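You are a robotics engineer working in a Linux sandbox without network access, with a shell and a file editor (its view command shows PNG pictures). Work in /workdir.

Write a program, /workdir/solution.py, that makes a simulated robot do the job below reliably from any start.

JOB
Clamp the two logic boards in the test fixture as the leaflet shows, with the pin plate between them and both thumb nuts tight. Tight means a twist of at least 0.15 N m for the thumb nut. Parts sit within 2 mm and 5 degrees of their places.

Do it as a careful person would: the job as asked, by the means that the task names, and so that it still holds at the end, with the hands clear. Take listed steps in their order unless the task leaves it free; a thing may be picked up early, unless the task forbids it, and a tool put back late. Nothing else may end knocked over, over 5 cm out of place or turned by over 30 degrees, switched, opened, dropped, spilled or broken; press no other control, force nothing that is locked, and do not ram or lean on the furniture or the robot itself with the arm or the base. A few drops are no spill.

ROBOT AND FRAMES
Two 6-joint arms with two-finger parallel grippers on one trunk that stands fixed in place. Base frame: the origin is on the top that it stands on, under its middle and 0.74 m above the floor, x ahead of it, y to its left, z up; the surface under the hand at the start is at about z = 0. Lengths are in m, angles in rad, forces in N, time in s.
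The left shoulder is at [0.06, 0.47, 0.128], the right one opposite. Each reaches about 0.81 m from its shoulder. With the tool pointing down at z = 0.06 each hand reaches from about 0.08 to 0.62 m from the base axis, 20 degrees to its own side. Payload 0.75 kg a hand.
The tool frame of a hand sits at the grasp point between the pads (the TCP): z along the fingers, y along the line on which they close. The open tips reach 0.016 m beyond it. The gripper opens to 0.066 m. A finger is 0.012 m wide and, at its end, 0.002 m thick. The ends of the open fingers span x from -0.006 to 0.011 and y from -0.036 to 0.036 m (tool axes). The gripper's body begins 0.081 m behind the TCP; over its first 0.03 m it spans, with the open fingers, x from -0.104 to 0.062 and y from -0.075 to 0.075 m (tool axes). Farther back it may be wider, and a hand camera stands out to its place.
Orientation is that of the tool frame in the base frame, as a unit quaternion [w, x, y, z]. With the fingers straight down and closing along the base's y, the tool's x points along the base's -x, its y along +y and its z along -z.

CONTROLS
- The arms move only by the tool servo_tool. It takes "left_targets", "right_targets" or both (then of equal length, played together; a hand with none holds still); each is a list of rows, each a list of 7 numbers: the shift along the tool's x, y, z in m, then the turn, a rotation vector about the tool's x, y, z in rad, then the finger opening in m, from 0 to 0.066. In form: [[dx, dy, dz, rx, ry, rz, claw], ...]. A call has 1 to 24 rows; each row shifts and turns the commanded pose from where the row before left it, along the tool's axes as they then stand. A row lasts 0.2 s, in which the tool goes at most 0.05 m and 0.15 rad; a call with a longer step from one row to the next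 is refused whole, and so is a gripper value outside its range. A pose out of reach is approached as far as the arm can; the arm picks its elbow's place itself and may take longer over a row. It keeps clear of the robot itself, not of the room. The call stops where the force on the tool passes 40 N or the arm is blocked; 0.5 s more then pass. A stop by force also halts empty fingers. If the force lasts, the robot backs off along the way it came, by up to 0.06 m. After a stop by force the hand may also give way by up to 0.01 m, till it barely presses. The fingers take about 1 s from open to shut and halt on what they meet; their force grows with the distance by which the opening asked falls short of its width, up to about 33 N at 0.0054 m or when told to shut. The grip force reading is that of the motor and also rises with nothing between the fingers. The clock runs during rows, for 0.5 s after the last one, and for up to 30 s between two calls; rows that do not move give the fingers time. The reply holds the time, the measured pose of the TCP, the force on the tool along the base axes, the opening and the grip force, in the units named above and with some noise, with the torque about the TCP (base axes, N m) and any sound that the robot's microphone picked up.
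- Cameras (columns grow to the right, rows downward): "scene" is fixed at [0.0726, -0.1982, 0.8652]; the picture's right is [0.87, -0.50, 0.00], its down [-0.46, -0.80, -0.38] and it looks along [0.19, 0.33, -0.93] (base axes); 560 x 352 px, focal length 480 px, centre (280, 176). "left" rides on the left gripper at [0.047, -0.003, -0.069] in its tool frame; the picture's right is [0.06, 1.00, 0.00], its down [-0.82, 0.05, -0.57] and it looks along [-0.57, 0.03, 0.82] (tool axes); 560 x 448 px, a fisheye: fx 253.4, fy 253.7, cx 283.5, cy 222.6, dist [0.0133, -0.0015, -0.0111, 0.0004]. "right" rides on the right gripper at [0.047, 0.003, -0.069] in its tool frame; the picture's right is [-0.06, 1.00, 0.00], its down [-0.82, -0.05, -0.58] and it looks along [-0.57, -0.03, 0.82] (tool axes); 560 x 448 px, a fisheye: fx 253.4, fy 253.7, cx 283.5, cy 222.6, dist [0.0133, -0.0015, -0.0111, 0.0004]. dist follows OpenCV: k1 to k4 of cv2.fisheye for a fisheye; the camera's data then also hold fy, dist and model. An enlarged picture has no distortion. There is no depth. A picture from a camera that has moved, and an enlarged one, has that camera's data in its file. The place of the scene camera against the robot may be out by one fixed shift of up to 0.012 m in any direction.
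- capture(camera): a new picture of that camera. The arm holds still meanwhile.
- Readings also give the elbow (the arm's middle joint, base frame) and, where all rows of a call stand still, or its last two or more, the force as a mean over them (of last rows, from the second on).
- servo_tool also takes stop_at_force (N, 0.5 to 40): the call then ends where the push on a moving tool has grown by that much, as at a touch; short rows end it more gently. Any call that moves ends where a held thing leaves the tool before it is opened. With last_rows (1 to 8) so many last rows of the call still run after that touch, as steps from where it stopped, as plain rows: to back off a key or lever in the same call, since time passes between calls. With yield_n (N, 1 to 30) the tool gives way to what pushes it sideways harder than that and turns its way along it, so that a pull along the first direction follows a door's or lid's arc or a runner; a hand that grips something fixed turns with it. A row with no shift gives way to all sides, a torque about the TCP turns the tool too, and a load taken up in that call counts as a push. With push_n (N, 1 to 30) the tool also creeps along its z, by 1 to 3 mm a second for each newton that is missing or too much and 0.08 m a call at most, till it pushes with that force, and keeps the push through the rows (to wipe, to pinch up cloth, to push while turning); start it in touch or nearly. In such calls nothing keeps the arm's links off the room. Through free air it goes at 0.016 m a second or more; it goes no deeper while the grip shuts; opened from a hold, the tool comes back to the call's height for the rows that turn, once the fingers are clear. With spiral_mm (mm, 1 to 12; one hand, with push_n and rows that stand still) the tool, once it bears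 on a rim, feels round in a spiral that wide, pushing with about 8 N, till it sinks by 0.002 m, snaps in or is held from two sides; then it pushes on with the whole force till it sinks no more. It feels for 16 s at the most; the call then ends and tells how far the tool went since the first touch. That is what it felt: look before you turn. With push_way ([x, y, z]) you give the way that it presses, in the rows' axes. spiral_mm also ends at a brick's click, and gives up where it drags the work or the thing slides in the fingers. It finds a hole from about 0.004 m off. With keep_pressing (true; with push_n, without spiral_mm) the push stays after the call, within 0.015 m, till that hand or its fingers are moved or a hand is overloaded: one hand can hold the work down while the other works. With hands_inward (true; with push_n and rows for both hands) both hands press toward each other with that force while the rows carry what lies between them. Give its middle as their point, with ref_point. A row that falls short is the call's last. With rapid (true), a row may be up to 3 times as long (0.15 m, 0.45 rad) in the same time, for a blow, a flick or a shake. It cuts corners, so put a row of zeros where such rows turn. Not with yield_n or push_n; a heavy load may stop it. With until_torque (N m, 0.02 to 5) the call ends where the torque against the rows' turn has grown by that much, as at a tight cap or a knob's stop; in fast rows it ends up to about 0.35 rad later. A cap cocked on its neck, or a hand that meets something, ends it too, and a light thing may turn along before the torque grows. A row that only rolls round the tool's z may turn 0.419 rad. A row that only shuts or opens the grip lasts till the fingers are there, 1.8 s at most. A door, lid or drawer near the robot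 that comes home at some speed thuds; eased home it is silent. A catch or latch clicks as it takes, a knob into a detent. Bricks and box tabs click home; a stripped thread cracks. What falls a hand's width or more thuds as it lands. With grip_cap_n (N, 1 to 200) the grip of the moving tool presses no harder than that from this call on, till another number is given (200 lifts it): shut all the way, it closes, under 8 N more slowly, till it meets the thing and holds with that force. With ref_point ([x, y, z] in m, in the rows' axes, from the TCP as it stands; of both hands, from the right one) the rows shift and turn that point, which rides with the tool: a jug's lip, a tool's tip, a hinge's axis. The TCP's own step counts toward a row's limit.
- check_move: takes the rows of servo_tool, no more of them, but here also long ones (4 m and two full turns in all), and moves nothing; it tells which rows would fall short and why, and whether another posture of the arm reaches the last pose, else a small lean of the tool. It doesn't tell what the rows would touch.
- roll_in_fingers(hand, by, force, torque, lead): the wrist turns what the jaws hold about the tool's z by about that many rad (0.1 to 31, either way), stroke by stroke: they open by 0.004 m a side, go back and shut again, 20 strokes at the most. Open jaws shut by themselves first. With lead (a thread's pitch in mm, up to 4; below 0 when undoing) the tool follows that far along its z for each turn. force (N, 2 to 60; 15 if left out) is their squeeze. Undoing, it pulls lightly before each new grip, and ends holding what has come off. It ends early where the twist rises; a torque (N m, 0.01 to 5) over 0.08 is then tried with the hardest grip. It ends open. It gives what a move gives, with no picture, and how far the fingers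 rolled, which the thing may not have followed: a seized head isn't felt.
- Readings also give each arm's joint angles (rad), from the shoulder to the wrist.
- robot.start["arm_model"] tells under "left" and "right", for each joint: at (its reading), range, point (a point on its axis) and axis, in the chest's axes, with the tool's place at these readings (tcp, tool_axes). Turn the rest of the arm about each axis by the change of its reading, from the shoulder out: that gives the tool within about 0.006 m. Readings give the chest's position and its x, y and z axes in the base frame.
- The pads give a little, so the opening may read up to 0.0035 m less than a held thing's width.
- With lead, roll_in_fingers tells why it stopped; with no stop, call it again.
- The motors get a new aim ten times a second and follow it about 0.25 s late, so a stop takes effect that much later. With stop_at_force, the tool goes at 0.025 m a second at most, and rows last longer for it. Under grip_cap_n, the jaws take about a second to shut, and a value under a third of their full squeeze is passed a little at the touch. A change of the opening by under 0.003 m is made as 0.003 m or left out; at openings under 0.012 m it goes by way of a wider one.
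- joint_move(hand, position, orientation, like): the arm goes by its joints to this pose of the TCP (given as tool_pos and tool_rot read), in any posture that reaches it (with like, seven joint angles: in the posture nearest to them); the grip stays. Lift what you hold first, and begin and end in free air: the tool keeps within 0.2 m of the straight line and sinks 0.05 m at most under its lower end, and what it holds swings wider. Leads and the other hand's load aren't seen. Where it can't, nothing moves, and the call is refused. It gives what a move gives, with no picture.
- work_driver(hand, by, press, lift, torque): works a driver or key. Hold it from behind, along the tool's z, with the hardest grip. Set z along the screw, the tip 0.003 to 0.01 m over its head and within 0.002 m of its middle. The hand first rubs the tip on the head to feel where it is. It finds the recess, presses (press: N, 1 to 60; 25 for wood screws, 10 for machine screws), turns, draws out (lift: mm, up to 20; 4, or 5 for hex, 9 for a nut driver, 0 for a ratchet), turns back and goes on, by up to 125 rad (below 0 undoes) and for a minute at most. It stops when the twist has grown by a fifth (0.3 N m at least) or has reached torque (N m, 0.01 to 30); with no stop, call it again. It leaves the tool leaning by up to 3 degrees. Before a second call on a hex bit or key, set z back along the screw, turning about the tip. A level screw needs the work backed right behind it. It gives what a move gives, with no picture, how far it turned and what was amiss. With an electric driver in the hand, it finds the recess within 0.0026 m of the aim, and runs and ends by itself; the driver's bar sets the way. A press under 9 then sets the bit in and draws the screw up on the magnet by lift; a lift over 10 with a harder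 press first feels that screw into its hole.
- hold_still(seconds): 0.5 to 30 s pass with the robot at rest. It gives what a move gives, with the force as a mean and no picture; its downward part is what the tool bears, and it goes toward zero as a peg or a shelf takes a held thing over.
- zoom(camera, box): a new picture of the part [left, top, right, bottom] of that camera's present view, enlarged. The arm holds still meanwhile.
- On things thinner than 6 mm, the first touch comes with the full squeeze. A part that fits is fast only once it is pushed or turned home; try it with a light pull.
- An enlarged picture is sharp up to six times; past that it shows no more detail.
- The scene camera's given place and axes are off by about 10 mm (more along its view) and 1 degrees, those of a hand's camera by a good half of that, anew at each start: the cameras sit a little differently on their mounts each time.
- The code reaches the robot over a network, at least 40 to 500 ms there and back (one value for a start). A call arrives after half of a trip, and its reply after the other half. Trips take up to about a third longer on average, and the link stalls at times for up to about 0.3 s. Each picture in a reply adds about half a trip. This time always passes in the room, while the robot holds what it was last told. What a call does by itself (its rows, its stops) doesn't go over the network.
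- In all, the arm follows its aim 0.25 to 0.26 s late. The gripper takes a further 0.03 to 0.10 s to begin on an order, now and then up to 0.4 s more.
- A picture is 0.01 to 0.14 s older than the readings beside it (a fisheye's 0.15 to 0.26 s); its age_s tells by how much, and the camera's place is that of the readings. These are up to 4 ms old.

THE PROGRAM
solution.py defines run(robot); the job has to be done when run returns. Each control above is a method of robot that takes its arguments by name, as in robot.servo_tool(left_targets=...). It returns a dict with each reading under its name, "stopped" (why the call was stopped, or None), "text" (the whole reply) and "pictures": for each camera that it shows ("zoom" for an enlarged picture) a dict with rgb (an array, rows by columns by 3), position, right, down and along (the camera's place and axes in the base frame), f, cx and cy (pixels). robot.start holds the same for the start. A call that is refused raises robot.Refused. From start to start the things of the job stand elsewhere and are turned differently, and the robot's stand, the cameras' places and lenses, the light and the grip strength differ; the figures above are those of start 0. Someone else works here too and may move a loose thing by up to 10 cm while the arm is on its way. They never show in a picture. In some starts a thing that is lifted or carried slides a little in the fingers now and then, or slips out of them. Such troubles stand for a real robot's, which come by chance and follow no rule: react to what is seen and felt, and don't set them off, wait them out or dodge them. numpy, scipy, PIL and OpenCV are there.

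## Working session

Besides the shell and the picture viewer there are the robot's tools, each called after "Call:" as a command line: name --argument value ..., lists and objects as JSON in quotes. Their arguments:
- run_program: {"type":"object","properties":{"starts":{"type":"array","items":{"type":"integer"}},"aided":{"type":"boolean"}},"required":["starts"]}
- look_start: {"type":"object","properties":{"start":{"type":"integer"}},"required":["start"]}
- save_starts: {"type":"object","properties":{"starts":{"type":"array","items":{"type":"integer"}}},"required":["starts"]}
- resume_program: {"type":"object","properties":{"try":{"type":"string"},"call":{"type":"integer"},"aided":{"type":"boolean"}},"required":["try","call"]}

Start 0 reads:
clock: 0.0
left_tool_pos: [0.31, 0.1695, 0.2481]
left_tool_rot: [-0.004, 0.001, 1.0, 0.006]
left_ft_force: [0.4, 0.1, 1.3]
left_moment: [-0.02, 0.02, 0.04]
left_grip_width: 0.066
left_grasp_force: 0.0
left_joint angles: [0.876, 0.122, 0.0, 1.353, 0.0, 1.684, 0.873]
left_elbow: [0.1211, 0.397, 0.4188]
right_tool_pos: [0.2819, -0.0616, 0.2666]
right_tool_rot: [-0.004, -0.003, 1.0, -0.007]
right_ft_force: [-0.8, -0.1, -0.3]
right_moment: [-0.02, -0.01, 0.0]
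right_grip_width: 0.066
right_grasp_force: 0.1
right_joint angles: [1.072, 0.445, 0.0, 0.81, 0.002, 1.904, 1.066]
right_elbow: [0.1479, -0.3088, 0.373]
chest position: [0.0001, -0.0001, 0.1281]
chest axes: [[1.0, 0.0004, 0.0], [-0.0004, 1.0, 0.0], [0.0, 0.0, 1.0]]
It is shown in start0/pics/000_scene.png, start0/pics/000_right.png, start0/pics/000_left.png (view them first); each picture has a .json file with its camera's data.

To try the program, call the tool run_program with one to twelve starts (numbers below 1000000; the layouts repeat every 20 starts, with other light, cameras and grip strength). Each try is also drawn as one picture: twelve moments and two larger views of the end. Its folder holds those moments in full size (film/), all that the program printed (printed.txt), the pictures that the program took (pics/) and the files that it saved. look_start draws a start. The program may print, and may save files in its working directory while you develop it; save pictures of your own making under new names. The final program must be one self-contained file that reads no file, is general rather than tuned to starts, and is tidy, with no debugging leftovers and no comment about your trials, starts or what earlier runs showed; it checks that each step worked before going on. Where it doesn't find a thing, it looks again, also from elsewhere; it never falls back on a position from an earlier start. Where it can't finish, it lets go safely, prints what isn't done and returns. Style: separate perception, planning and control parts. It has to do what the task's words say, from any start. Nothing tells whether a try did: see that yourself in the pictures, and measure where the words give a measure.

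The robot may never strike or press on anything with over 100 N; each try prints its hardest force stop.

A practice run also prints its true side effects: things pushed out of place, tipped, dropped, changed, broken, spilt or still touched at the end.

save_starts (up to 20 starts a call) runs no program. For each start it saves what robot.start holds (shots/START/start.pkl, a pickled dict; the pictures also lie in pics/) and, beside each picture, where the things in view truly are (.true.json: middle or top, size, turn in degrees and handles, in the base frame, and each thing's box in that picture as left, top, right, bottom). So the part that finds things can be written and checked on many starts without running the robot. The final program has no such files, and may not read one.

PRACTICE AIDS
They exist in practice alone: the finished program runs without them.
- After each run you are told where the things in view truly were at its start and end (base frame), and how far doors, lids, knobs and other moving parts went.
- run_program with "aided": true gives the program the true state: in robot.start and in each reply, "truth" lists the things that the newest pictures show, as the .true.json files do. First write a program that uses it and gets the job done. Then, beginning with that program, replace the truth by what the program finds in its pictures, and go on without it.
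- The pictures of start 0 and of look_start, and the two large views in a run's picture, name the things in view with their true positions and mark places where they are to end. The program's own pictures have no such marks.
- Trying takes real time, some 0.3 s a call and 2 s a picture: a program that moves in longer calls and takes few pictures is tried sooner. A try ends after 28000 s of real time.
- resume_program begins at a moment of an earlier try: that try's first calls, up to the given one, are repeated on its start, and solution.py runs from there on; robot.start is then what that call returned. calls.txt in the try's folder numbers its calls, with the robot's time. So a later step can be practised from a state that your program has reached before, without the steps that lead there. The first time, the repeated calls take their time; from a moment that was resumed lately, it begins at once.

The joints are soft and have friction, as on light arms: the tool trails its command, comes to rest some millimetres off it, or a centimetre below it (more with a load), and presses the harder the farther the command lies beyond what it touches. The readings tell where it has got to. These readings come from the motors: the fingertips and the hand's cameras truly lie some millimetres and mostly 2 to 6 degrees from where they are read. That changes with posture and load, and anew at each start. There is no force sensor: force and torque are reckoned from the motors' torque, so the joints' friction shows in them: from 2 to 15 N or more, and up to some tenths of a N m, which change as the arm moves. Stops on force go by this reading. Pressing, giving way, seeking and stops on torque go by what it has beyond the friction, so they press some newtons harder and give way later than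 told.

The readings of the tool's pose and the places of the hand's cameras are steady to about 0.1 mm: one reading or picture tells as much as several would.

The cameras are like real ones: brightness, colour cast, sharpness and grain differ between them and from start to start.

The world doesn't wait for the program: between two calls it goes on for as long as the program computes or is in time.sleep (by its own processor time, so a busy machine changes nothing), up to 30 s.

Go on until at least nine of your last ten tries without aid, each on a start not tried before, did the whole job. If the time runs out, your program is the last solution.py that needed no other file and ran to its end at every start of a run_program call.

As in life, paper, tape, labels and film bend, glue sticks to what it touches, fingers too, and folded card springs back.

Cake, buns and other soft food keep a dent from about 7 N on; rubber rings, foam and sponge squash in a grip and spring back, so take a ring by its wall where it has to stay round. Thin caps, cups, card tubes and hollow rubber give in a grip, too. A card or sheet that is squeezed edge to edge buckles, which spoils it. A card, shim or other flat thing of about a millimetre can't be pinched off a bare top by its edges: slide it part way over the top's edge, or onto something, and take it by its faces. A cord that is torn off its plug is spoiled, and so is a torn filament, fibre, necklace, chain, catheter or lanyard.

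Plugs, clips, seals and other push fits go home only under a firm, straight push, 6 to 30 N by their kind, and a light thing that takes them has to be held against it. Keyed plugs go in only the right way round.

```bash
cd /workdir; ls -laR . | head -60; cat start0/pics/*.json; nproc; python3 -V; pip list 2>/dev/null | head -50
```

```text
.:
total 16
drwxr-xr-x  4 agent agent 4096 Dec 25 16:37 .
drwxr-xr-x 22 root  root  4096 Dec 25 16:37 ..
drwxr-xr-x  2 agent agent 4096 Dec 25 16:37 pics
drwxr-xr-x  3 agent agent 4096 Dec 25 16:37 start0

./pics:
total 8
drwxr-xr-x 2 agent agent 4096 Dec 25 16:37 .
drwxr-xr-x 4 agent agent 4096 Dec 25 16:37 ..

./start0:
total 12
drwxr-xr-x 3 agent agent 4096 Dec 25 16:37 .
drwxr-xr-x 4 agent agent 4096 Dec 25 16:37 ..
drwxr-xr-x 2 agent agent 4096 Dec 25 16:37 pics

./start0/pics:
total 1080
drwxr-xr-x 2 agent agent   4096 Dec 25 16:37 .
drwxr-xr-x 3 agent agent   4096 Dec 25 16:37 ..
-rw-r--r-- 1 agent agent    275 Jan  1  1970 000_left.json
-rw-r--r-- 1 agent agent 391664 Jan  1  1970 000_left.png
-rw-r--r-- 1 agent agent    278 Jan  1  1970 000_right.json
-rw-r--r-- 1 agent agent 379973 Jan  1  1970 000_right.png
-rw-r--r-- 1 agent agent    198 Jan  1  1970 000_scene.json
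-rw-r--r-- 1 agent agent 309753 Jan  1  1970 000_scene.png
{"position": [0.2639, 0.1659, 0.3178], "right": [-0.0568, 0.9983, 0.0134], "down": [0.8229, 0.0392, 0.5669], "along": [0.5653, 0.0432, -0.8237], "f": 253.4, "cx": 283.5, "cy": 222.6, "fy": 253.7, "dist": [0.0133, -0.0015, -0.0111, 0.0004], "model": "fisheye", "age_s": 0.232}{"position": [0.2369, -0.0583, 0.3356], "right": [0.0549, 0.9984, -0.0142], "down": [0.8227, -0.0371, 0.5673], "along": [0.5658, -0.0428, -0.8234], "f": 253.4, "cx": 283.5, "cy": 222.6, "fy": 253.7, "dist": [0.0133, -0.0015, -0.0111, 0.0004], "model": "fisheye", "age_s": 0.211}{"position": [0.0726, -0.1982, 0.8652], "right": [0.8684, -0.4958, 0.0], "down": [-0.4594, -0.8047, -0.376], "along": [0.1864, 0.3266, -0.9266], "f": 480.2, "cx": 280.0, "cy": 176.0, "age_s": 0.103}2
Python 3.13.15
```

View /workdir/start0/pics/000_scene.png

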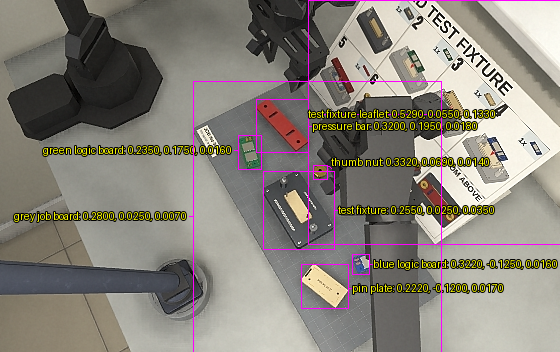

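View /workdir/start0/pics/000_right.png

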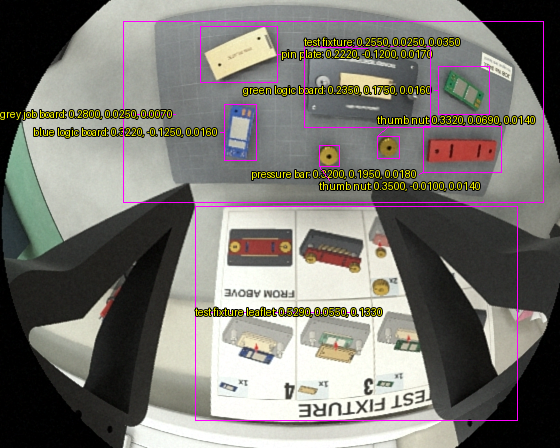

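View /workdir/start0/pics/000_left.png

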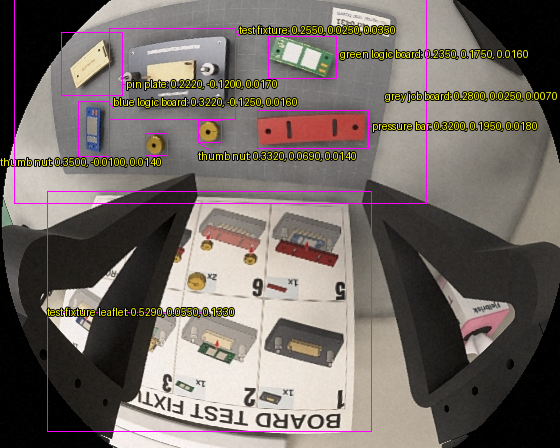

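Call:
save_starts --starts '[0,1,2,3,4,5,6,7,8,9,10,11,12,13,14,15,16,17,18,19]'

```text
shots/0: start.pkl, pics/000_scene.true.json, pics/000_right.true.json, pics/000_left.true.json
shots/1: start.pkl, pics/000_scene.true.json, pics/000_right.true.json, pics/000_left.true.json
shots/2: start.pkl, pics/000_scene.true.json, pics/000_right.true.json, pics/000_left.true.json
shots/3: start.pkl, pics/000_scene.true.json, pics/000_right.true.json, pics/000_left.true.json
shots/4: start.pkl, pics/000_scene.true.json, pics/000_right.true.json, pics/000_left.true.json
shots/5: start.pkl, pics/000_scene.true.json, pics/000_right.true.json, pics/000_left.true.json
shots/6: start.pkl, pics/000_scene.true.json, pics/000_right.true.json, pics/000_left.true.json
shots/7: start.pkl, pics/000_scene.true.json, pics/000_right.true.json, pics/000_left.true.json
shots/8: start.pkl, pics/000_scene.true.json, pics/000_right.true.json, pics/000_left.true.json
shots/9: start.pkl, pics/000_scene.true.json, pics/000_right.true.json, pics/000_left.true.json
shots/10: start.pkl, pics/000_scene.true.json, pics/000_right.true.json, pics/000_left.true.json
shots/11: start.pkl, pics/000_scene.true.json, pics/000_right.true.json, pics/000_left.true.json
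shots/12: start.pkl, pics/000_scene.true.json, pics/000_right.true.json, pics/000_left.true.json
shots/13: start.pkl, pics/000_scene.true.json, pics/000_right.true.json, pics/000_left.true.json
shots/14: start.pkl, pics/000_scene.true.json, pics/000_right.true.json, pics/000_left.true.json
shots/15: start.pkl, pics/000_scene.true.json, pics/000_right.true.json, pics/000_left.true.json
shots/16: start.pkl, pics/000_scene.true.json, pics/000_right.true.json, pics/000_left.true.json
shots/17: start.pkl, pics/000_scene.true.json, pics/000_right.true.json, pics/000_left.true.json
shots/18: start.pkl, pics/000_scene.true.json, pics/000_right.true.json, pics/000_left.true.json
shots/19: start.pkl, pics/000_scene.true.json, pics/000_right.true.json, pics/000_left.true.json
```

Call:
look_start --start 1

```text
clock: 0.0
left_tool_pos: [0.3244, 0.1377, 0.2236]
left_tool_rot: [-0.004, 0.002, 1.0, 0.005]
left_ft_force: [0.2, 0.1, 0.2]
left_moment: [0.02, -0.02, -0.02]
left_grip_width: 0.066
left_grasp_force: 0.0
left_joint angles: [0.899, 0.236, 0.0, 1.276, 0.002, 1.644, 0.894]
left_elbow: [0.14, 0.3701, 0.406]
right_tool_pos: [0.3103, -0.1693, 0.2877]
right_tool_rot: [-0.004, -0.003, 1.0, -0.005]
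right_ft_force: [0.2, 0.0, 0.0]
right_moment: [0.01, -0.01, 0.05]
right_grip_width: 0.066
right_grasp_force: 0.1
right_joint angles: [0.876, 0.147, 0.0, 1.185, 0.0, 1.826, 0.871]
right_elbow: [0.1258, -0.3911, 0.4161]
chest position: [-0.0, -0.0001, 0.1279]
chest axes: [[1.0, 0.0004, 0.0], [-0.0004, 1.0, 0.0], [0.0, 0.0, 1.0]]
pictures: runs/002_start1/pics/000_scene.png, runs/002_start1/pics/000_right.png, runs/002_start1/pics/000_left.png
```

```bash
cd /workdir; cat shots/0/pics/000_scene.true.json; echo; ls shots/0 shots/0/pics; python3 -c "
import pickle
d=pickle.load(open('shots/0/start.pkl','rb'))
for k,v in d.items():
    if k=='pictures':
        for c,p in v.items(): print(c,{a:(b if a!='rgb' else b.shape) for a,b in p.items()})
    else: print(k,v)
"; python3 -c "import numpy,scipy,cv2,PIL;print(numpy.__version__,scipy.__version__,cv2.__version__,PIL.__version__)"; python3 -c "import matplotlib"; python3 -c "import torch"; python3 -c "import numba"; which gcc; free -g
```

```text
{"time_s": 0.0, "things": [{"name": "green logic board", "centre": [0.235, 0.175, 0.016], "size": [0.068, 0.03, 0.004], "yaw": -104.0, "tilt": 0, "foot_top_z": [0.014, 0.018], "box": [238, 135, 261, 169]}, {"name": "pin plate", "centre": [0.222, -0.12, 0.017], "size": [0.076, 0.038, 0.006], "yaw": -69.0, "tilt": 0, "foot_top_z": [0.014, 0.02], "box": [301, 264, 348, 308]}, {"name": "blue logic board", "centre": [0.322, -0.125, 0.016], "size": [0.068, 0.03, 0.004], "yaw": -12.0, "tilt": 0, "foot_top_z": [0.014, 0.018], "box": [352, 254, 369, 274]}, {"name": "pressure bar", "centre": [0.32, 0.195, 0.018], "size": [0.128, 0.032, 0.008], "yaw": -81.0, "tilt": 0, "foot_top_z": [0.014, 0.022], "box": [256, 99, 308, 152]}, {"name": "thumb nut", "centre": [0.332, 0.069, 0.014], "size": [0.026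, 0.026, 0.016], "yaw": 100.0, "tilt": 0, "foot_top_z": [0.006, 0.022], "box": [313, 165, 327, 179]}, {"name": "thumb nut", "centre": [0.35, -0.01, 0.014], "size": [0.026, 0.026, 0.016], "yaw": 90.0, "tilt": 0, "foot_top_z": [0.006, 0.022]}, {"name": "test fixture", "centre": [0.255, 0.025, 0.035], "size": [0.132, 0.08, 0.058], "yaw": -90.0, "tilt": 0, "foot_top_z": [0.006, 0.064], "box": [263, 171, 334, 249]}, {"name": "grey job board", "centre": [0.28, 0.025, 0.007], "size": [0.52, 0.24, 0.014], "yaw": -90.0, "tilt": 0, "foot_top_z": [0.0, 0.014], "box": [193, 81, 441, 352]}, {"name": "test fixture leaflet", "centre": [0.529, 0.055, 0.133], "size": [0.42, 0.193, 0.265], "yaw": -88.0, "tilt": 0, "foot_top_z": [0.0, 0.265], "box": [308, 0, 560, 244]}]}
shots/0:
pics
start.pkl

shots/0/pics:
000_left.json
000_left.png
000_left.true.json
000_right.json
000_right.png
000_right.true.json
000_scene.json
000_scene.png
000_scene.true.json
stopped None
text clock: 0.0
left_tool_pos: [0.31, 0.1695, 0.2481]
left_tool_rot: [-0.004, 0.001, 1.0, 0.006]
left_ft_force: [0.4, 0.1, 1.3]
left_moment: [-0.02, 0.02, 0.04]
left_grip_width: 0.066
left_grasp_force: 0.0
left_joint angles: [0.876, 0.122, 0.0, 1.353, 0.0, 1.684, 0.873]
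left_elbow: [0.1211, 0.397, 0.4188]
right_tool_pos: [0.2819, -0.0616, 0.2666]
right_tool_rot: [-0.004, -0.003, 1.0, -0.007]
right_ft_force: [-0.8, -0.1, -0.3]
right_moment: [-0.02, -0.01, 0.0]
right_grip_width: 0.066
right_grasp_force: 0.1
right_joint angles: [1.072, 0.445, 0.0, 0.81, 0.002, 1.904, 1.066]
right_elbow: [0.1479, -0.3088, 0.373]
chest position: [0.0001, -0.0001, 0.1281]
chest axes: [[1.0, 0.0004, 0.0], [-0.0004, 1.0, 0.0], [0.0, 0.0, 1.0]]
clock 0.0
left_tool_pos [0.31, 0.1695, 0.2481]
left_tool_rot [-0.004, 0.001, 1.0, 0.006]
left_ft_force [0.4, 0.1, 1.3]
left_moment [-0.02, 0.02, 0.04]
left_grip_width 0.066
left_grasp_force 0.0
left_joint angles [0.876, 0.122, 0.0, 1.353, 0.0, 1.684, 0.873]
left_elbow [0.1211, 0.397, 0.4188]
right_tool_pos [0.2819, -0.0616, 0.2666]
right_tool_rot [-0.004, -0.003, 1.0, -0.007]
right_ft_force [-0.8, -0.1, -0.3]
right_moment [-0.02, -0.01, 0.0]
right_grip_width 0.066
right_grasp_force 0.1
right_joint angles [1.072, 0.445, 0.0, 0.81, 0.002, 1.904, 1.066]
right_elbow [0.1479, -0.3088, 0.373]
chest position [0.0001, -0.0001, 0.1281]
chest axes [[1.0, 0.0004, 0.0], [-0.0004, 1.0, 0.0], [0.0, 0.0, 1.0]]
scene {'position': array([ 0.0726, -0.1982,  0.8652]), 'right': array([ 0.8684, -0.4958,  0.    ]), 'down': array([-0.4594, -0.8047, -0.376 ]), 'along': array([ 0.1864,  0.3266, -0.9266]), 'f': 480.2, 'cx': 280.0, 'cy': 176.0, 'age_s': 0.103, 'rgb': (352, 560, 3)}
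right {'position': array([ 0.2369, -0.0583,  0.3356]), 'right': array([ 0.0549,  0.9984, -0.0142]), 'down': array([ 0.8227, -0.0371,  0.5673]), 'along': array([ 0.5658, -0.0428, -0.8234]), 'f': 253.4, 'cx': 283.5, 'cy': 222.6, 'fy': 253.7, 'dist': array([ 0.0133, -0.0015, -0.0111,  0.0004]), 'model': 'fisheye', 'age_s': 0.211, 'rgb': (448, 560, 3)}
left {'position': array([0.2639, 0.1659, 0.3178]), 'right': array([-0.0568,  0.9983,  0.0134]), 'down': array([0.8229, 0.0392, 0.5669]), 'along': array([ 0.5653,  0.0432, -0.8237]), 'f': 253.4, 'cx': 283.5, 'cy': 222.6, 'fy': 253.7, 'dist': array([ 0.0133, -0.0015, -0.0111,  0.0004]), 'model': 'fisheye', 'age_s': 0.232, 'rgb': (448, 560, 3)}
arm_model {'left': {'at': [0.87685, 0.1213, 0.0, 1.35211, 0.0, 1.68389, 0.87319], 'range': [[-3.05433, 3.05433], [-1.81514, 1.22173], [0.0, 0.0], [0.03491, 3.10669], [-3.05433, 3.05433], [-1.8326, 2.19911], [-3.05433, 3.05433]], 'point': [[0.06, 0.47, -0.048], [0.06, 0.47, 0.0], [0.06, 0.47, 0.0], [0.121, 0.3966, 0.2906], [0.2483, 0.2436, 0.3101], [0.312, 0.1671, 0.3198], [0.3109, 0.1684, 0.2151]], 'axis': [[0.0, 0.0, -1.0], [0.7688, 0.6395, 0.0], [0.0, 0.0, 0.0], [0.7688, 0.6395, 0.0], [-0.6365, 0.7651, -0.0973], [0.7688, 0.6395, 0.0], [0.01, -0.012, 0.9999]], 'slides': [False, False, False, False, False, False, False], 'tcp': [0.31, 0.1695, 0.1201], 'tool_axes': [[-1.0, 0.0029, 0.0092], [0.003, 0.9999, 0.012], [-0.0092, 0.012, -0.9999]]}, 'right': {'at': [1.07233, 0.44488, 0.0, 0.81053, 0.0014, 1.90328, 1.06709], 'range': [[-3.05433, 3.05433], [-1.81514, 1.22173], [0.0, 0.0], [0.03491, 3.10669], [-3.05433, 3.05433], [-1.8326, 2.19911], [-3.05433, 3.05433]], 'point': [[0.06, -0.47, -0.048], [0.06, -0.47, 0.0], [0.06, -0.47, 0.0], [0.1474, -0.3094, 0.2452], [0.2383, -0.1424, 0.3072], [0.2838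, -0.0589, 0.3383], [0.2828, -0.0604, 0.2335]], 'axis': [[0.0, 0.0, 1.0], [-0.8783, 0.4781, 0.0], [0.0, 0.0, 0.0], [-0.8783, 0.4781, 0.0], [0.4545, 0.835, 0.3102], [-0.8785, 0.4777, 0.0013], [-0.0094, -0.0145, -0.9999]], 'slides': [False, False, False, False, False, False, False], 'tcp': [0.282, -0.0618, 0.1385], 'tool_axes': [[-1.0, -0.0048, 0.0086], [-0.005, 0.9999, -0.0144], [-0.0086, -0.0145, -0.9999]]}}
2.3.5 1.16.1 4.12.0 12.3.0
               total        used        free      shared  buff/cache   available
Mem:               3           0           3           0           0           3
Swap:              0           0           0Traceback (most recent call last):
  File "<string>", line 1, in <module>
    import matplotlib
ModuleNotFoundError: No module named 'matplotlib'
Traceback (most recent call last):
  File "<string>", line 1, in <module>
    import torch
ModuleNotFoundError: No module named 'torch'
Traceback (most recent call last):
  File "<string>", line 1, in <module>
    import numba
ModuleNotFoundError: No module named 'numba'
which: no gcc in (/usr/local/sbin:/usr/local/bin:/usr/sbin:/usr/bin:/sbin:/bin)
```

```bash
cd /workdir; python3 -c "
import pickle,numpy as np
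from PIL import Image
ims=[pickle.load(open(f'shots/{i}/start.pkl','rb'))['pictures']['scene']['rgb'] for i in range(20)]
Image.fromarray(np.vstack([np.hstack(ims[r*3:r*3+3]) for r in range(3)])).save('pics/m0.png')
Image.fromarray(np.vstack([np.hstack(ims[9+r*3:9+r*3+3]) for r in range(3)])).save('pics/m1.png')
"
```

```text
(no output)
```

View /workdir/pics/m0.png

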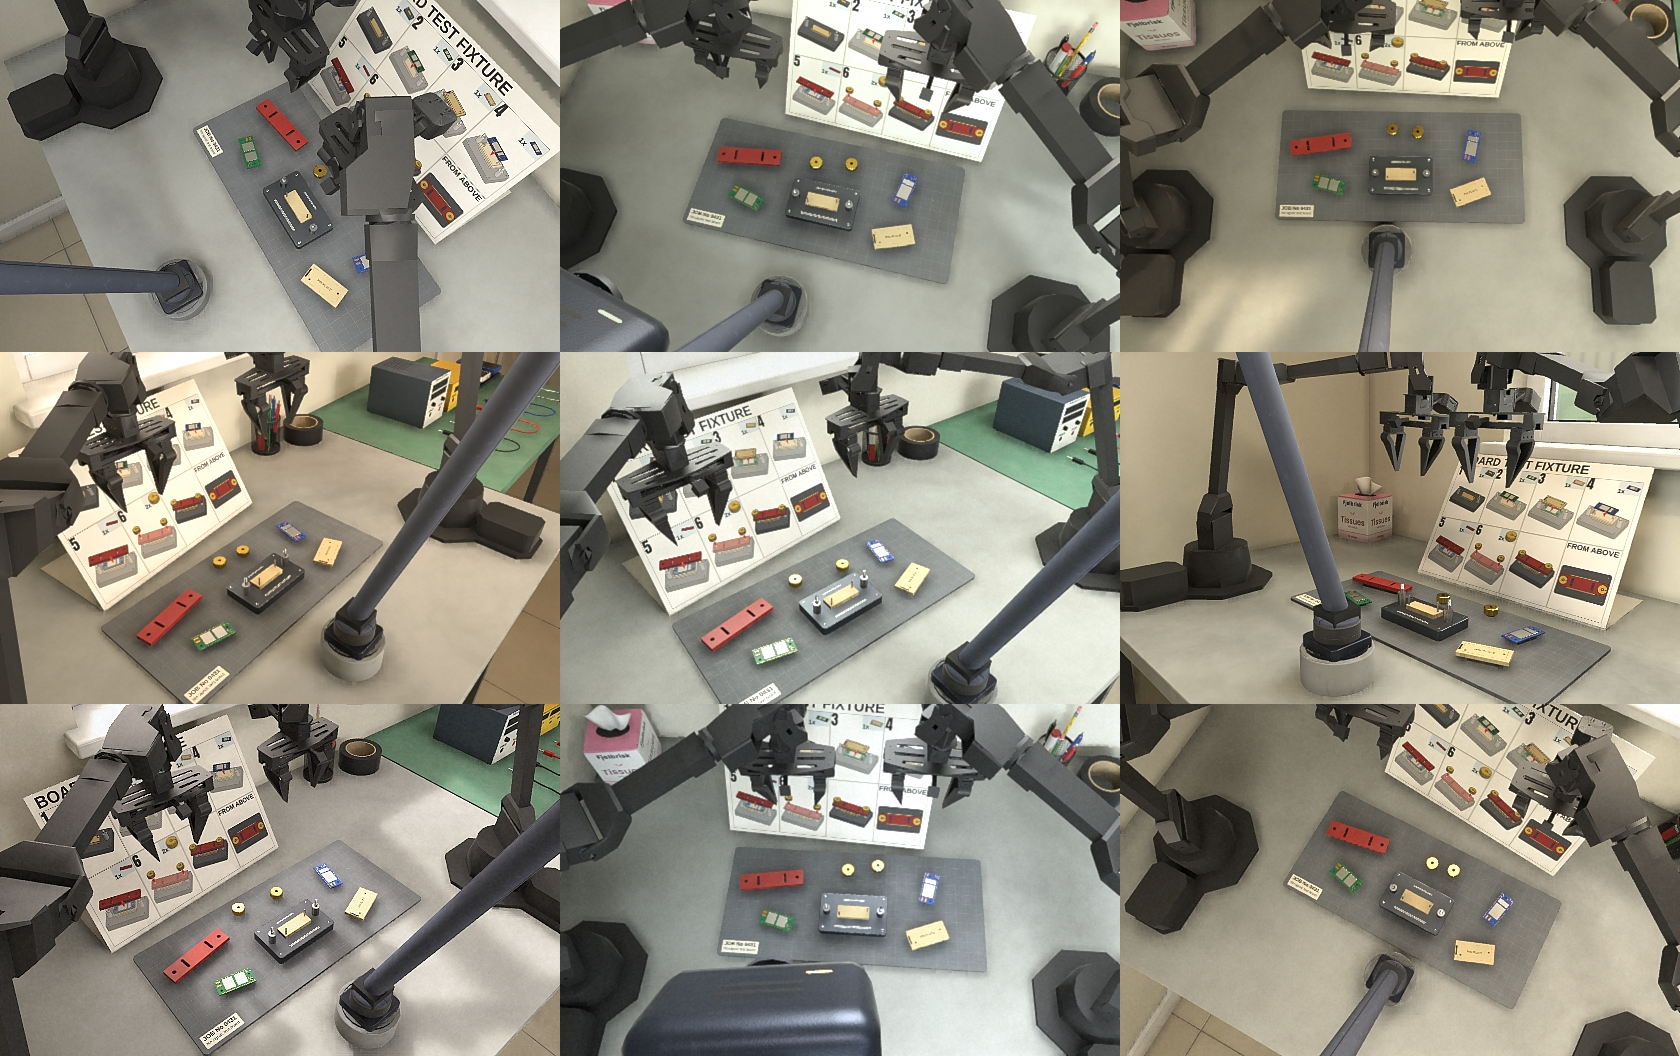

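```bash
cd /workdir; python3 -c "
import json,pickle
T={}
for i in range(20):
    seen={}
    for c in ['scene','left','right']:
        for t in json.load(open(f'shots/{i}/pics/000_{c}.true.json'))['things']:
            seen[(t['name'],tuple(t['centre']))]=t
    for k,t in seen.items(): T.setdefault(t['name'],[]).append((i,t['centre'],t['yaw'],t['size']))
for n,v in T.items():
    print(n,len(v),set(tuple(x[3]) for x in v))
    print('  ',' '.join(f'{i}:({c[0]:.3f},{c[1]:.3f},{c[2]:.3f},{y:.0f})' for i,c,y,s in v))
for i in range(20):
    d=pickle.load(open(f'shots/{i}/start.pkl','rb'))
    print(i,d['left_tool_pos'],d['right_tool_pos'],d['pictures']['scene']['position'],d['pictures']['scene']['f'],d['pictures']['left']['f'],d['pictures']['left']['cx'],d['arm_model']['left']['point'][1],d['arm_model']['right']['point'][1],d['chest position'])
"
```

```text
green logic board 20 {(0.068, 0.03, 0.004)}
   0:(0.235,0.175,0.016,-104) 1:(0.185,0.125,0.016,-104) 2:(0.135,0.125,0.016,-104) 3:(0.185,0.125,0.016,-104) 4:(0.235,0.175,0.016,-104) 5:(0.185,0.175,0.016,-104) 6:(0.185,0.125,0.016,-104) 7:(0.185,0.125,0.016,-104) 8:(0.135,0.175,0.016,-104) 9:(0.235,0.125,0.016,-104) 10:(0.135,0.125,0.016,-104) 11:(0.185,0.175,0.016,-104) 12:(0.185,0.125,0.016,-104) 13:(0.185,0.175,0.016,-104) 14:(0.285,0.175,0.016,-104) 15:(0.185,0.225,0.016,-104) 16:(0.185,0.125,0.016,-104) 17:(0.235,0.175,0.016,-104) 18:(0.135,0.175,0.016,-104) 19:(0.185,0.125,0.016,-104)
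pin plate 20 {(0.076, 0.038, 0.006)}
   0:(0.222,-0.120,0.017,-69) 1:(0.172,-0.170,0.017,-69) 2:(0.122,-0.170,0.017,-69) 3:(0.172,-0.170,0.017,-69) 4:(0.222,-0.120,0.017,-69) 5:(0.172,-0.120,0.017,-69) 6:(0.172,-0.170,0.017,-69) 7:(0.172,-0.170,0.017,-69) 8:(0.122,-0.120,0.017,-69) 9:(0.222,-0.170,0.017,-69) 10:(0.122,-0.170,0.017,-69) 11:(0.172,-0.120,0.017,-69) 12:(0.172,-0.170,0.017,-69) 13:(0.172,-0.120,0.017,-69) 14:(0.272,-0.120,0.017,-69) 15:(0.172,-0.070,0.017,-69) 16:(0.172,-0.170,0.017,-69) 17:(0.222,-0.120,0.017,-69) 18:(0.122,-0.120,0.017,-69) 19:(0.172,-0.170,0.017,-69)
blue logic board 20 {(0.068, 0.03, 0.004)}
   0:(0.322,-0.125,0.016,-12) 1:(0.272,-0.175,0.016,-12) 2:(0.222,-0.175,0.016,-12) 3:(0.272,-0.175,0.016,-12) 4:(0.322,-0.125,0.016,-12) 5:(0.272,-0.125,0.016,-12) 6:(0.272,-0.175,0.016,-12) 7:(0.272,-0.175,0.016,-12) 8:(0.222,-0.125,0.016,-12) 9:(0.322,-0.175,0.016,-12) 10:(0.222,-0.175,0.016,-12) 11:(0.272,-0.125,0.016,-12) 12:(0.272,-0.175,0.016,-12) 13:(0.272,-0.125,0.016,-12) 14:(0.372,-0.125,0.016,-12) 15:(0.272,-0.075,0.016,-12) 16:(0.272,-0.175,0.016,-12) 17:(0.322,-0.125,0.016,-12) 18:(0.222,-0.125,0.016,-12) 19:(0.272,-0.175,0.016,-12)
pressure bar 20 {(0.128, 0.032, 0.008)}
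   0:(0.320,0.195,0.018,-81) 1:(0.270,0.145,0.018,-81) 2:(0.220,0.145,0.018,-81) 3:(0.270,0.145,0.018,-81) 4:(0.320,0.195,0.018,-81) 5:(0.270,0.195,0.018,-81) 6:(0.270,0.145,0.018,-81) 7:(0.270,0.145,0.018,-81) 8:(0.220,0.195,0.018,-81) 9:(0.320,0.145,0.018,-81) 10:(0.220,0.145,0.018,-81) 11:(0.270,0.195,0.018,-81) 12:(0.270,0.145,0.018,-81) 13:(0.270,0.195,0.018,-81) 14:(0.370,0.195,0.018,-81) 15:(0.270,0.245,0.018,-81) 16:(0.270,0.145,0.018,-81) 17:(0.320,0.195,0.018,-81) 18:(0.220,0.195,0.018,-81) 19:(0.270,0.145,0.018,-81)
thumb nut 40 {(0.026, 0.026, 0.016)}
   0:(0.332,0.069,0.014,100) 0:(0.350,-0.010,0.014,90) 1:(0.287,0.010,0.014,124) 1:(0.300,-0.060,0.014,90) 2:(0.256,-0.006,0.014,159) 2:(0.250,-0.060,0.014,90) 3:(0.310,-0.006,0.014,53) 3:(0.300,-0.060,0.014,90) 4:(0.350,0.060,0.014,90) 4:(0.331,-0.037,0.014,-103) 5:(0.300,0.060,0.014,90) 5:(0.316,-0.035,0.014,50) 6:(0.313,0.024,0.014,-45) 6:(0.300,-0.060,0.014,90) 7:(0.302,-0.009,0.014,-120) 7:(0.315,-0.070,0.014,28) 8:(0.243,0.035,0.014,22) 8:(0.250,-0.010,0.014,90) 9:(0.350,0.010,0.014,90) 9:(0.350,-0.060,0.014,90) 10:(0.250,0.010,0.014,90) 10:(0.246,-0.078,0.014,-125) 11:(0.290,0.078,0.014,-30) 11:(0.277,0.000,0.014,91) 12:(0.290,0.021,0.014,-92) 12:(0.300,-0.060,0.014,90) 13:(0.300,0.060,0.014,90) 13:(0.316,0.001,0.014,-115) 14:(0.388,0.051,0.014,22) 14:(0.400,-0.010,0.014,90) 15:(0.300,0.110,0.014,90) 15:(0.286,0.017,0.014,-123) 16:(0.300,0.010,0.014,90) 16:(0.300,-0.060,0.014,90) 17:(0.350,0.060,0.014,90) 17:(0.337,-0.025,0.014,129) 18:(0.262,0.053,0.014,110) 18:(0.250,-0.010,0.014,90) 19:(0.292,0.036,0.014,-130) 19:(0.286,-0.088,0.014,-161)
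test fixture 20 {(0.132, 0.08, 0.058)}
   0:(0.255,0.025,0.035,-90) 1:(0.205,-0.025,0.035,-90) 2:(0.155,-0.025,0.035,-90) 3:(0.205,-0.025,0.035,-90) 4:(0.255,0.025,0.035,-90) 5:(0.205,0.025,0.035,-90) 6:(0.205,-0.025,0.035,-90) 7:(0.205,-0.025,0.035,-90) 8:(0.155,0.025,0.035,-90) 9:(0.255,-0.025,0.035,-90) 10:(0.155,-0.025,0.035,-90) 11:(0.205,0.025,0.035,-90) 12:(0.205,-0.025,0.035,-90) 13:(0.205,0.025,0.035,-90) 14:(0.305,0.025,0.035,-90) 15:(0.205,0.075,0.035,-90) 16:(0.205,-0.025,0.035,-90) 17:(0.255,0.025,0.035,-90) 18:(0.155,0.025,0.035,-90) 19:(0.205,-0.025,0.035,-90)
grey job board 20 {(0.52, 0.24, 0.014)}
   0:(0.280,0.025,0.007,-90) 1:(0.230,-0.025,0.007,-90) 2:(0.180,-0.025,0.007,-90) 3:(0.230,-0.025,0.007,-90) 4:(0.280,0.025,0.007,-90) 5:(0.230,0.025,0.007,-90) 6:(0.230,-0.025,0.007,-90) 7:(0.230,-0.025,0.007,-90) 8:(0.180,0.025,0.007,-90) 9:(0.280,-0.025,0.007,-90) 10:(0.180,-0.025,0.007,-90) 11:(0.230,0.025,0.007,-90) 12:(0.230,-0.025,0.007,-90) 13:(0.230,0.025,0.007,-90) 14:(0.330,0.025,0.007,-90) 15:(0.230,0.075,0.007,-90) 16:(0.230,-0.025,0.007,-90) 17:(0.280,0.025,0.007,-90) 18:(0.180,0.025,0.007,-90) 19:(0.230,-0.025,0.007,-90)
test fixture leaflet 20 {(0.42, 0.193, 0.265)}
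   0:(0.529,0.055,0.133,-88) 1:(0.477,-0.108,0.133,-92) 2:(0.440,-0.031,0.133,-92) 3:(0.494,0.008,0.133,-84) 4:(0.541,0.081,0.133,-83) 5:(0.504,0.011,0.133,-90) 6:(0.495,0.056,0.133,-85) 7:(0.476,0.039,0.133,-93) 8:(0.457,0.004,0.133,-96) 9:(0.535,-0.087,0.133,-88) 10:(0.438,-0.018,0.133,-86) 11:(0.490,-0.047,0.133,-87) 12:(0.483,-0.113,0.133,-87) 13:(0.486,0.057,0.133,-94) 14:(0.600,-0.025,0.133,-87) 15:(0.492,0.048,0.133,-96) 16:(0.494,0.070,0.133,-87) 17:(0.543,-0.015,0.133,-84) 18:(0.441,0.043,0.133,-96) 19:(0.488,-0.088,0.133,-89)
pencil 19 {(0.172, 0.008, 0.008)}
   1:(0.553,-0.419,0.089,-29) 2:(0.503,-0.419,0.089,-29) 2:(0.558,-0.450,0.089,150) 3:(0.553,-0.419,0.089,-29) 6:(0.553,-0.419,0.089,-29) 6:(0.608,-0.450,0.089,150) 7:(0.553,-0.419,0.089,-29) 8:(0.503,-0.369,0.089,-29) 9:(0.603,-0.419,0.089,-29) 10:(0.503,-0.419,0.089,-29) 10:(0.558,-0.450,0.089,150) 11:(0.553,-0.369,0.089,-29) 11:(0.608,-0.400,0.089,150) 14:(0.653,-0.369,0.089,-29) 15:(0.553,-0.319,0.089,-29) 16:(0.553,-0.419,0.089,-29) 17:(0.603,-0.369,0.089,-29) 19:(0.553,-0.419,0.089,-29) 19:(0.608,-0.450,0.089,150)
pen 28 {(0.142, 0.012, 0.01)}
   1:(0.556,-0.450,0.075,29) 1:(0.605,-0.421,0.075,-152) 2:(0.506,-0.450,0.075,29) 2:(0.555,-0.421,0.075,-152) 2:(0.529,-0.463,0.075,91) 3:(0.556,-0.450,0.075,29) 3:(0.580,-0.462,0.075,91) 4:(0.606,-0.400,0.075,29) 6:(0.556,-0.450,0.075,29) 6:(0.605,-0.421,0.075,-152) 6:(0.579,-0.463,0.075,91) 7:(0.556,-0.450,0.075,29) 7:(0.605,-0.421,0.075,-152) 9:(0.606,-0.450,0.075,29) 10:(0.555,-0.421,0.075,-152) 10:(0.530,-0.462,0.075,91) 11:(0.605,-0.371,0.075,-152) 11:(0.580,-0.412,0.075,91) 12:(0.556,-0.450,0.075,29) 12:(0.580,-0.462,0.075,91) 14:(0.656,-0.400,0.075,29) 16:(0.556,-0.450,0.075,29) 16:(0.579,-0.463,0.075,91) 17:(0.606,-0.400,0.075,29) 17:(0.655,-0.371,0.075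,-152) 18:(0.506,-0.400,0.075,29) 19:(0.556,-0.450,0.075,29) 19:(0.579,-0.463,0.075,91)
marker pen 10 {(0.135, 0.02, 0.018)}
   1:(0.583,-0.418,0.072,17) 2:(0.533,-0.418,0.072,17) 3:(0.583,-0.418,0.072,17) 4:(0.633,-0.368,0.072,17) 6:(0.583,-0.418,0.072,17) 7:(0.583,-0.418,0.072,17) 8:(0.533,-0.368,0.072,17) 10:(0.533,-0.418,0.072,17) 11:(0.583,-0.368,0.072,17) 17:(0.633,-0.368,0.072,17)
pen pot 10 {(0.08, 0.08, 0.098)}
   2:(0.531,-0.435,0.049,-90) 3:(0.581,-0.434,0.049,-90) 4:(0.631,-0.384,0.049,-90) 6:(0.581,-0.435,0.049,-90) 8:(0.531,-0.384,0.049,-90) 10:(0.531,-0.434,0.049,-90) 11:(0.581,-0.384,0.049,-90) 12:(0.581,-0.434,0.049,-90) 16:(0.581,-0.435,0.049,-90) 19:(0.581,-0.435,0.049,-90)
tissue box 2 {(0.115, 0.115, 0.169)}
   4:(0.600,0.555,0.085,-82) 11:(0.550,0.555,0.085,-82)
duct tape 1 {(0.115, 0.115, 0.048)}
   12:(0.550,-0.560,0.024,-90)
0 [0.31, 0.1695, 0.2481] [0.2819, -0.0616, 0.2666] [ 0.0726 -0.1982  0.8652] 480.2 253.4 283.5 [0.06, 0.47, 0.0] [0.06, -0.47, 0.0] [0.0001, -0.0001, 0.1281]
1 [0.3244, 0.1377, 0.2236] [0.3103, -0.1693, 0.2877] [-0.0912 -0.1442  0.9099] 483.6 253.4 283.5 [0.06, 0.47, 0.0] [0.06, -0.47, 0.0] [-0.0, -0.0001, 0.1279]
2 [0.3454, 0.07, 0.2223] [0.3688, -0.1938, 0.2239] [-0.0199 -0.0206  0.9094] 436.5 253.4 283.5 [0.06, 0.47, 0.0] [0.06, -0.47, 0.0] [-0.0001, -0.0001, 0.128]
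3 [0.3341, 0.1123, 0.2228] [0.3083, -0.1703, 0.2501] [-0.237   0.4428  0.6201] 483.6 253.4 283.5 [0.06, 0.47, 0.0] [0.06, -0.47, 0.0] [0.0001, -0.0001, 0.1281]
4 [0.3504, 0.2262, 0.2237] [0.3387, -0.0981, 0.2225] [-0.2356  0.3973  0.6418] 483.6 253.4 283.5 [0.06, 0.47, 0.0] [0.06, -0.47, 0.0] [-0.0001, -0.0001, 0.1279]
5 [0.3131, 0.1632, 0.2539] [0.2843, -0.0464, 0.2577] [-0.3634 -0.4693  0.3424] 483.6 253.4 283.5 [0.06, 0.47, 0.0] [0.06, -0.47, 0.0] [-0.0001, 0.0, 0.128]
6 [0.3323, 0.1179, 0.2228] [0.3255, -0.1359, 0.2233] [-0.2301  0.3552  0.7134] 483.6 253.4 283.5 [0.06, 0.47, 0.0] [0.06, -0.47, 0.0] [0.0002, 0.0, 0.1281]
7 [0.3403, 0.0903, 0.2228] [0.3257, -0.1347, 0.2614] [-0.1235 -0.0308  0.8907] 483.6 253.4 283.5 [0.06, 0.47, 0.0] [0.06, -0.47, 0.0] [0.0001, -0.0, 0.1281]
8 [0.2916, 0.1991, 0.2902] [0.3353, -0.1078, 0.2229] [-0.0219 -0.023   0.9146] 454.1 253.4 283.5 [0.06, 0.47, 0.0] [0.06, -0.47, 0.0] [-0.0, 0.0, 0.1279]
9 [0.335, 0.1101, 0.2227] [0.3275, -0.1316, 0.2234] [-0.0303 -0.3945  0.8239] 483.6 253.4 283.5 [0.06, 0.47, 0.0] [0.06, -0.47, 0.0] [-0.0002, 0.0, 0.1281]
10 [0.3361, 0.1041, 0.2231] [0.3152, -0.1585, 0.2234] [-0.0953  0.0688  0.9051] 429.6 253.4 283.5 [0.06, 0.47, 0.0] [0.06, -0.47, 0.0] [-0.0001, 0.0001, 0.1281]
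11 [0.3495, 0.2286, 0.2238] [0.3402, -0.0927, 0.2228] [-0.1111  0.0925  0.9205] 483.6 253.4 283.5 [0.06, 0.47, 0.0] [0.06, -0.47, 0.0] [-0.0001, 0.0001, 0.1282]
12 [0.3231, 0.1418, 0.2521] [0.3612, -0.2088, 0.2234] [-0.0334  0.0753  0.9454] 431.6 253.4 283.5 [0.06, 0.47, 0.0] [0.06, -0.47, 0.0] [0.0, 0.0, 0.1279]
13 [0.3005, 0.1865, 0.302] [0.3294, -0.1254, 0.2232] [-0.181  -0.2793  0.7598] 483.6 253.4 283.5 [0.06, 0.47, 0.0] [0.06, -0.47, 0.0] [0.0001, 0.0, 0.1279]
14 [0.3185, 0.1534, 0.2766] [0.3256, -0.136, 0.2232] [-0.0137  0.0288  1.2835] 483.6 253.4 283.5 [0.06, 0.47, 0.0] [0.06, -0.47, 0.0] [-0.0003, -0.0001, 0.1281]
15 [0.2847, 0.3069, 0.3421] [0.2891, -0.0011, 0.2221] [-0.0234  0.2636  0.8847] 472.4 253.4 283.5 [0.06, 0.47, 0.0] [0.06, -0.47, 0.0] [-0.0, -0.0, 0.1279]
16 [0.2734, 0.0923, 0.2788] [0.3133, -0.1612, 0.2237] [-0.304  -0.5411  0.4469] 483.6 253.4 283.5 [0.06, 0.47, 0.0] [0.06, -0.47, 0.0] [0.0001, -0.0001, 0.1281]
17 [0.3158, 0.1575, 0.2235] [0.3427, -0.0821, 0.2224] [-0.3034  0.4634  0.5818] 483.6 253.4 283.5 [0.06, 0.47, 0.0] [0.06, -0.47, 0.0] [0.0, 0.0, 0.128]
18 [0.3092, 0.1711, 0.2459] [0.2752, -0.0868, 0.2698] [-0.095   0.1384  0.8947] 407.5 253.4 283.5 [0.06, 0.47, 0.0] [0.06, -0.47, 0.0] [-0.0, -0.0001, 0.1278]
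19 [0.3344, 0.1108, 0.2507] [0.3246, -0.1369, 0.223] [-0.0636  0.063   0.9302] 472.7 253.4 283.5 [0.06, 0.47, 0.0] [0.06, -0.47, 0.0] [0.0001, -0.0, 0.128]
```

```bash
mkdir -p /workdir/dev; cd /workdir; cat > dev/base.py <<'EOF'
import numpy as np, cv2, pickle
from scipy.spatial.transform import Rotation as Rot
def q2R(q): return Rot.from_quat([q[1],q[2],q[3],q[0]]).as_matrix()
def R2q(R):
    q=Rot.from_matrix(R).as_quat(); return [float(q[3]),float(q[0]),float(q[1]),float(q[2])]
DOWN=np.diag([-1.,1,-1])
def Rz(a): return Rot.from_rotvec([0,0,a]).as_matrix()
def Ry(a): return Rot.from_rotvec([0,a,0]).as_matrix()
def Rx(a): return Rot.from_rotvec([a,0,0]).as_matrix()
class Arm:
    def __init__(s,robot,h):
        s.r=robot;s.h=h;s.last=robot.start
        s.p=np.array(robot.start[h+'_tool_pos']);s.R=q2R(robot.start[h+'_tool_rot']);s.g=0.066
    def meas(s): return np.array(s.last[s.h+'_tool_pos']),q2R(s.last[s.h+'_tool_rot'])
    def go(s,p,R=None,g=None,step=0.04,extra=0,**kw):
        p=np.array(p,float);R=s.R if R is None else R
        if g is not None: s.g=g
        rv=Rot.from_matrix(s.R.T@R).as_rotvec()
        n=int(max(1,np.ceil(np.linalg.norm(p-s.p)/step),np.ceil(np.linalg.norm(rv)/0.13)))
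        rows=[];Rc=s.R
        for i in range(n):
            rows.append([*(Rc.T@(p-s.p)/n),*(rv/n),s.g]);Rc=Rc@Rot.from_rotvec(rv/n).as_matrix()
        rows+=[[0,0,0,0,0,0,s.g]]*extra
        rows=[[float(v) for v in r] for r in rows]
        for i in range(0,len(rows),24):
            s.last=s.r.servo_tool(**{s.h+'_targets':rows[i:i+24]},**kw)
        s.p,s.R=p,R
        mp,mR=s.meas()
        print(s.h,'cmd',p.round(4),'err mm',((mp-p)*1000).round(1),'rot err deg',np.degrees(Rot.from_matrix(mR@R.T).as_rotvec()).round(2),'F',s.last[s.h+'_ft_force'],'stop',s.last['stopped'],list(s.last.get('pictures',{})))
        return s.last
EOF
cat dev/base.py > solution.py; cat >> solution.py <<'EOF'
def run(robot):
    L=Arm(robot,'left');R=Arm(robot,'right')
    r=R.go([0.25,-0.33,0.25],DOWN)
    print(r['text'])
    L.go([0.25,0.33,0.25],DOWN)
    r=robot.capture(camera='scene');print(r['text'])
    robot.zoom(camera='scene',box=[320,0,560,150])
    robot.zoom(camera='scene',box=[320,100,560,250])
    R.go([0.33,0.0,0.2],Ry(-0.35)@DOWN)
    robot.capture(camera='right')
    for b in ([100,80,240,200],[220,80,360,200],[340,80,480,200],[100,180,240,300],[220,180,360,300],[340,180,480,300]):
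        r=robot.zoom(camera='right',box=b)
    print(r['text'],{k:v for k,v in r['pictures']['zoom'].items() if k!='rgb'},r['pictures']['zoom']['rgb'].shape)
    for x,y in ((0.255,0.025),(0.222,-0.12),(0.322,-0.125),(0.34,0.03)):
        R.go([x+0.03,y,0.11],DOWN)
        robot.capture(camera='right')
        robot.zoom(camera='right',box=[170,60,400,244])
    R.go([0.25,-0.33,0.25],DOWN)
    for x,y in ((0.235,0.175),(0.32,0.195)):
        L.go([x+0.03,y,0.11],DOWN)
        robot.capture(camera='left')
        robot.zoom(camera='left',box=[170,60,400,244])
EOF
```

```text
(no output)
```

Call:
run_program --starts '[0]' --aided true

```text
start 0: the program ran to its end; ended at 35 s after 32 calls; force stops 0; side effects: none; picture: runs/003_start0/film.png
truly, at the start (base frame, m): green logic board middle [0.235, 0.175, 0.016], turned -104.0 degrees; pin plate middle [0.222, -0.12, 0.017], turned -69.0 degrees; blue logic board middle [0.322, -0.125, 0.016], turned -12.0 degrees; pressure bar middle [0.32, 0.195, 0.018], turned -81.0 degrees; thumb nut middle [0.332, 0.069, 0.014], turned 100.0 degrees; thumb nut middle [0.35, -0.01, 0.014], turned 90.0 degrees; test fixture middle [0.255, 0.025, 0.035], turned -90.0 degrees; grey job board middle [0.28, 0.025, 0.007], turned -90.0 degrees; test fixture leaflet middle [0.529, 0.055, 0.133], turned -88.0 degrees
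truly, at the end (base frame, m): green logic board middle [0.235, 0.175, 0.016], turned -104.0 degrees; pin plate middle [0.222, -0.12, 0.017], turned -69.0 degrees; blue logic board middle [0.322, -0.125, 0.016], turned -12.0 degrees; pressure bar middle [0.32, 0.195, 0.018], turned -81.0 degrees; thumb nut middle [0.332, 0.069, 0.014], turned 100.0 degrees; thumb nut middle [0.35, -0.01, 0.014], turned 90.0 degrees; grey job board middle [0.28, 0.025, 0.007], turned -90.0 degrees; test fixture middle [0.255, 0.025, 0.035], turned -90.0 degrees; test fixture leaflet middle [0.529, 0.055, 0.133], turned -88.0 degrees; pencil middle [0.603, -0.369, 0.089], turned -29.0 degrees; pen middle [0.606, -0.4, 0.075], turned 29.0 degrees; pen middle [0.63, -0.412, 0.075], turned 91.0 degrees; marker pen middle [0.633, -0.368, 0.072], turned 17.0 degrees; pen pot middle [0.631, -0.384, 0.049], turned -90.0 degrees; pencil middle [0.658, -0.4, 0.089], turned 150.0 degrees; duct tape middle [0.6, -0.51, 0.024], turned -90.0 degrees
right cmd [ 0.25 -0.33  0.25] err mm [-0.5  0.   2.8] rot err deg [ 0.46 -0.23 -0.34] F [1.3, 0.5, 0.7] stop None []
clock: 2.1
left_tool_pos: [0.31, 0.1694, 0.2479]
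left_tool_rot: [-0.004, 0.002, 1.0, 0.006]
left_ft_force: [0.8, -0.5, 1.2]
left_moment: [0.07, -0.01, 0.03]
left_grip_width: 0.066
left_grasp_force: 0.1
left_joint angles: [0.876, 0.12, 0.0, 1.353, 0.0, 1.684, 0.873]
left_elbow: [0.1211, 0.397, 0.4188]
right_tool_pos: [0.2495, -0.33, 0.2528]
right_tool_rot: [0.002, 0.003, 1.0, 0.004]
right_ft_force: [1.3, 0.5, 0.7]
right_moment: [-0.01, 0.05, -0.01]
right_grip_width: 0.066
right_grasp_force: 0.0
right_joint angles: [0.634, -0.408, 0.0, 1.894, 0.003, 1.651, 0.637]
right_elbow: [0.0081, -0.5081, 0.4269]
right joints allow a turn about the tool's z of: [2.443, -3.665]
chest position: [0.0001, -0.0001, 0.1281]
chest axes: [[1.0, 0.0, 0.0], [0.0, 1.0, 0.0], [0.0, 0.0, 1.0]]
left cmd [0.25 0.33 0.25] err mm [ 0.6 -0.2 -1.9] rot err deg [-0.46 -0.34 -0.23] F [1.1, -0.9, 0.7] stop None []
taken
right cmd [0.33 0.   0.2 ] err mm [-0.7 -1.2  1.2] rot err deg [-0.13  0.47  0.09] F [-2.3, -5.0, -1.7] stop None []
2.80 times; it has an f, cx and cy of its own {'position': array([0.2641, 0.0029, 0.2504]), 'right': array([0.0567, 0.9981, 0.0207]), 'down': array([ 0.5762, -0.0496,  0.8157]), 'along': array([ 0.8153, -0.0343, -0.578 ]), 'f': 709.6, 'cx': -161.1, 'cy': 213.8, 'age_s': 0.211} (560, 560, 3)
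right cmd [0.285 0.025 0.11 ] err mm [ 1.1 -0.1  0.1] rot err deg [-0.34 -0.46  0.11] F [-2.1, -3.8, 0.0] stop None []
right cmd [ 0.252 -0.12   0.11 ] err mm [ 0.9  4.9 -5.2] rot err deg [-0.57  0.   -0.34] F [2.1, 2.1, 0.3] stop None []
right cmd [ 0.352 -0.125  0.11 ] err mm [-0.9 -1.2 -1.1] rot err deg [ 0.   -0.11 -0.46] F [-2.0, -3.0, -0.6] stop None []
right cmd [0.37 0.03 0.11] err mm [ -2.2 -12.8  -2.5] rot err deg [-0.46  0.34  0.  ] F [-1.8, -2.2, 0.5] stop None []
right cmd [ 0.25 -0.33  0.25] err mm [ -1.7 -15.1  -3.7] rot err deg [ 0.57 -0.34 -0.23] F [1.9, 0.6, 2.2] stop None []
left cmd [0.265 0.175 0.11 ] err mm [-3.1  3.8  4.5] rot err deg [ 0.11  0.23 -0.23] F [-1.4, 2.5, -1.0] stop None []
left cmd [0.35  0.195 0.11 ] err mm [-2.6  0.8  2.3] rot err deg [-0.23  0.   -0.11] F [-2.1, 1.9, -0.7] stop None []
```

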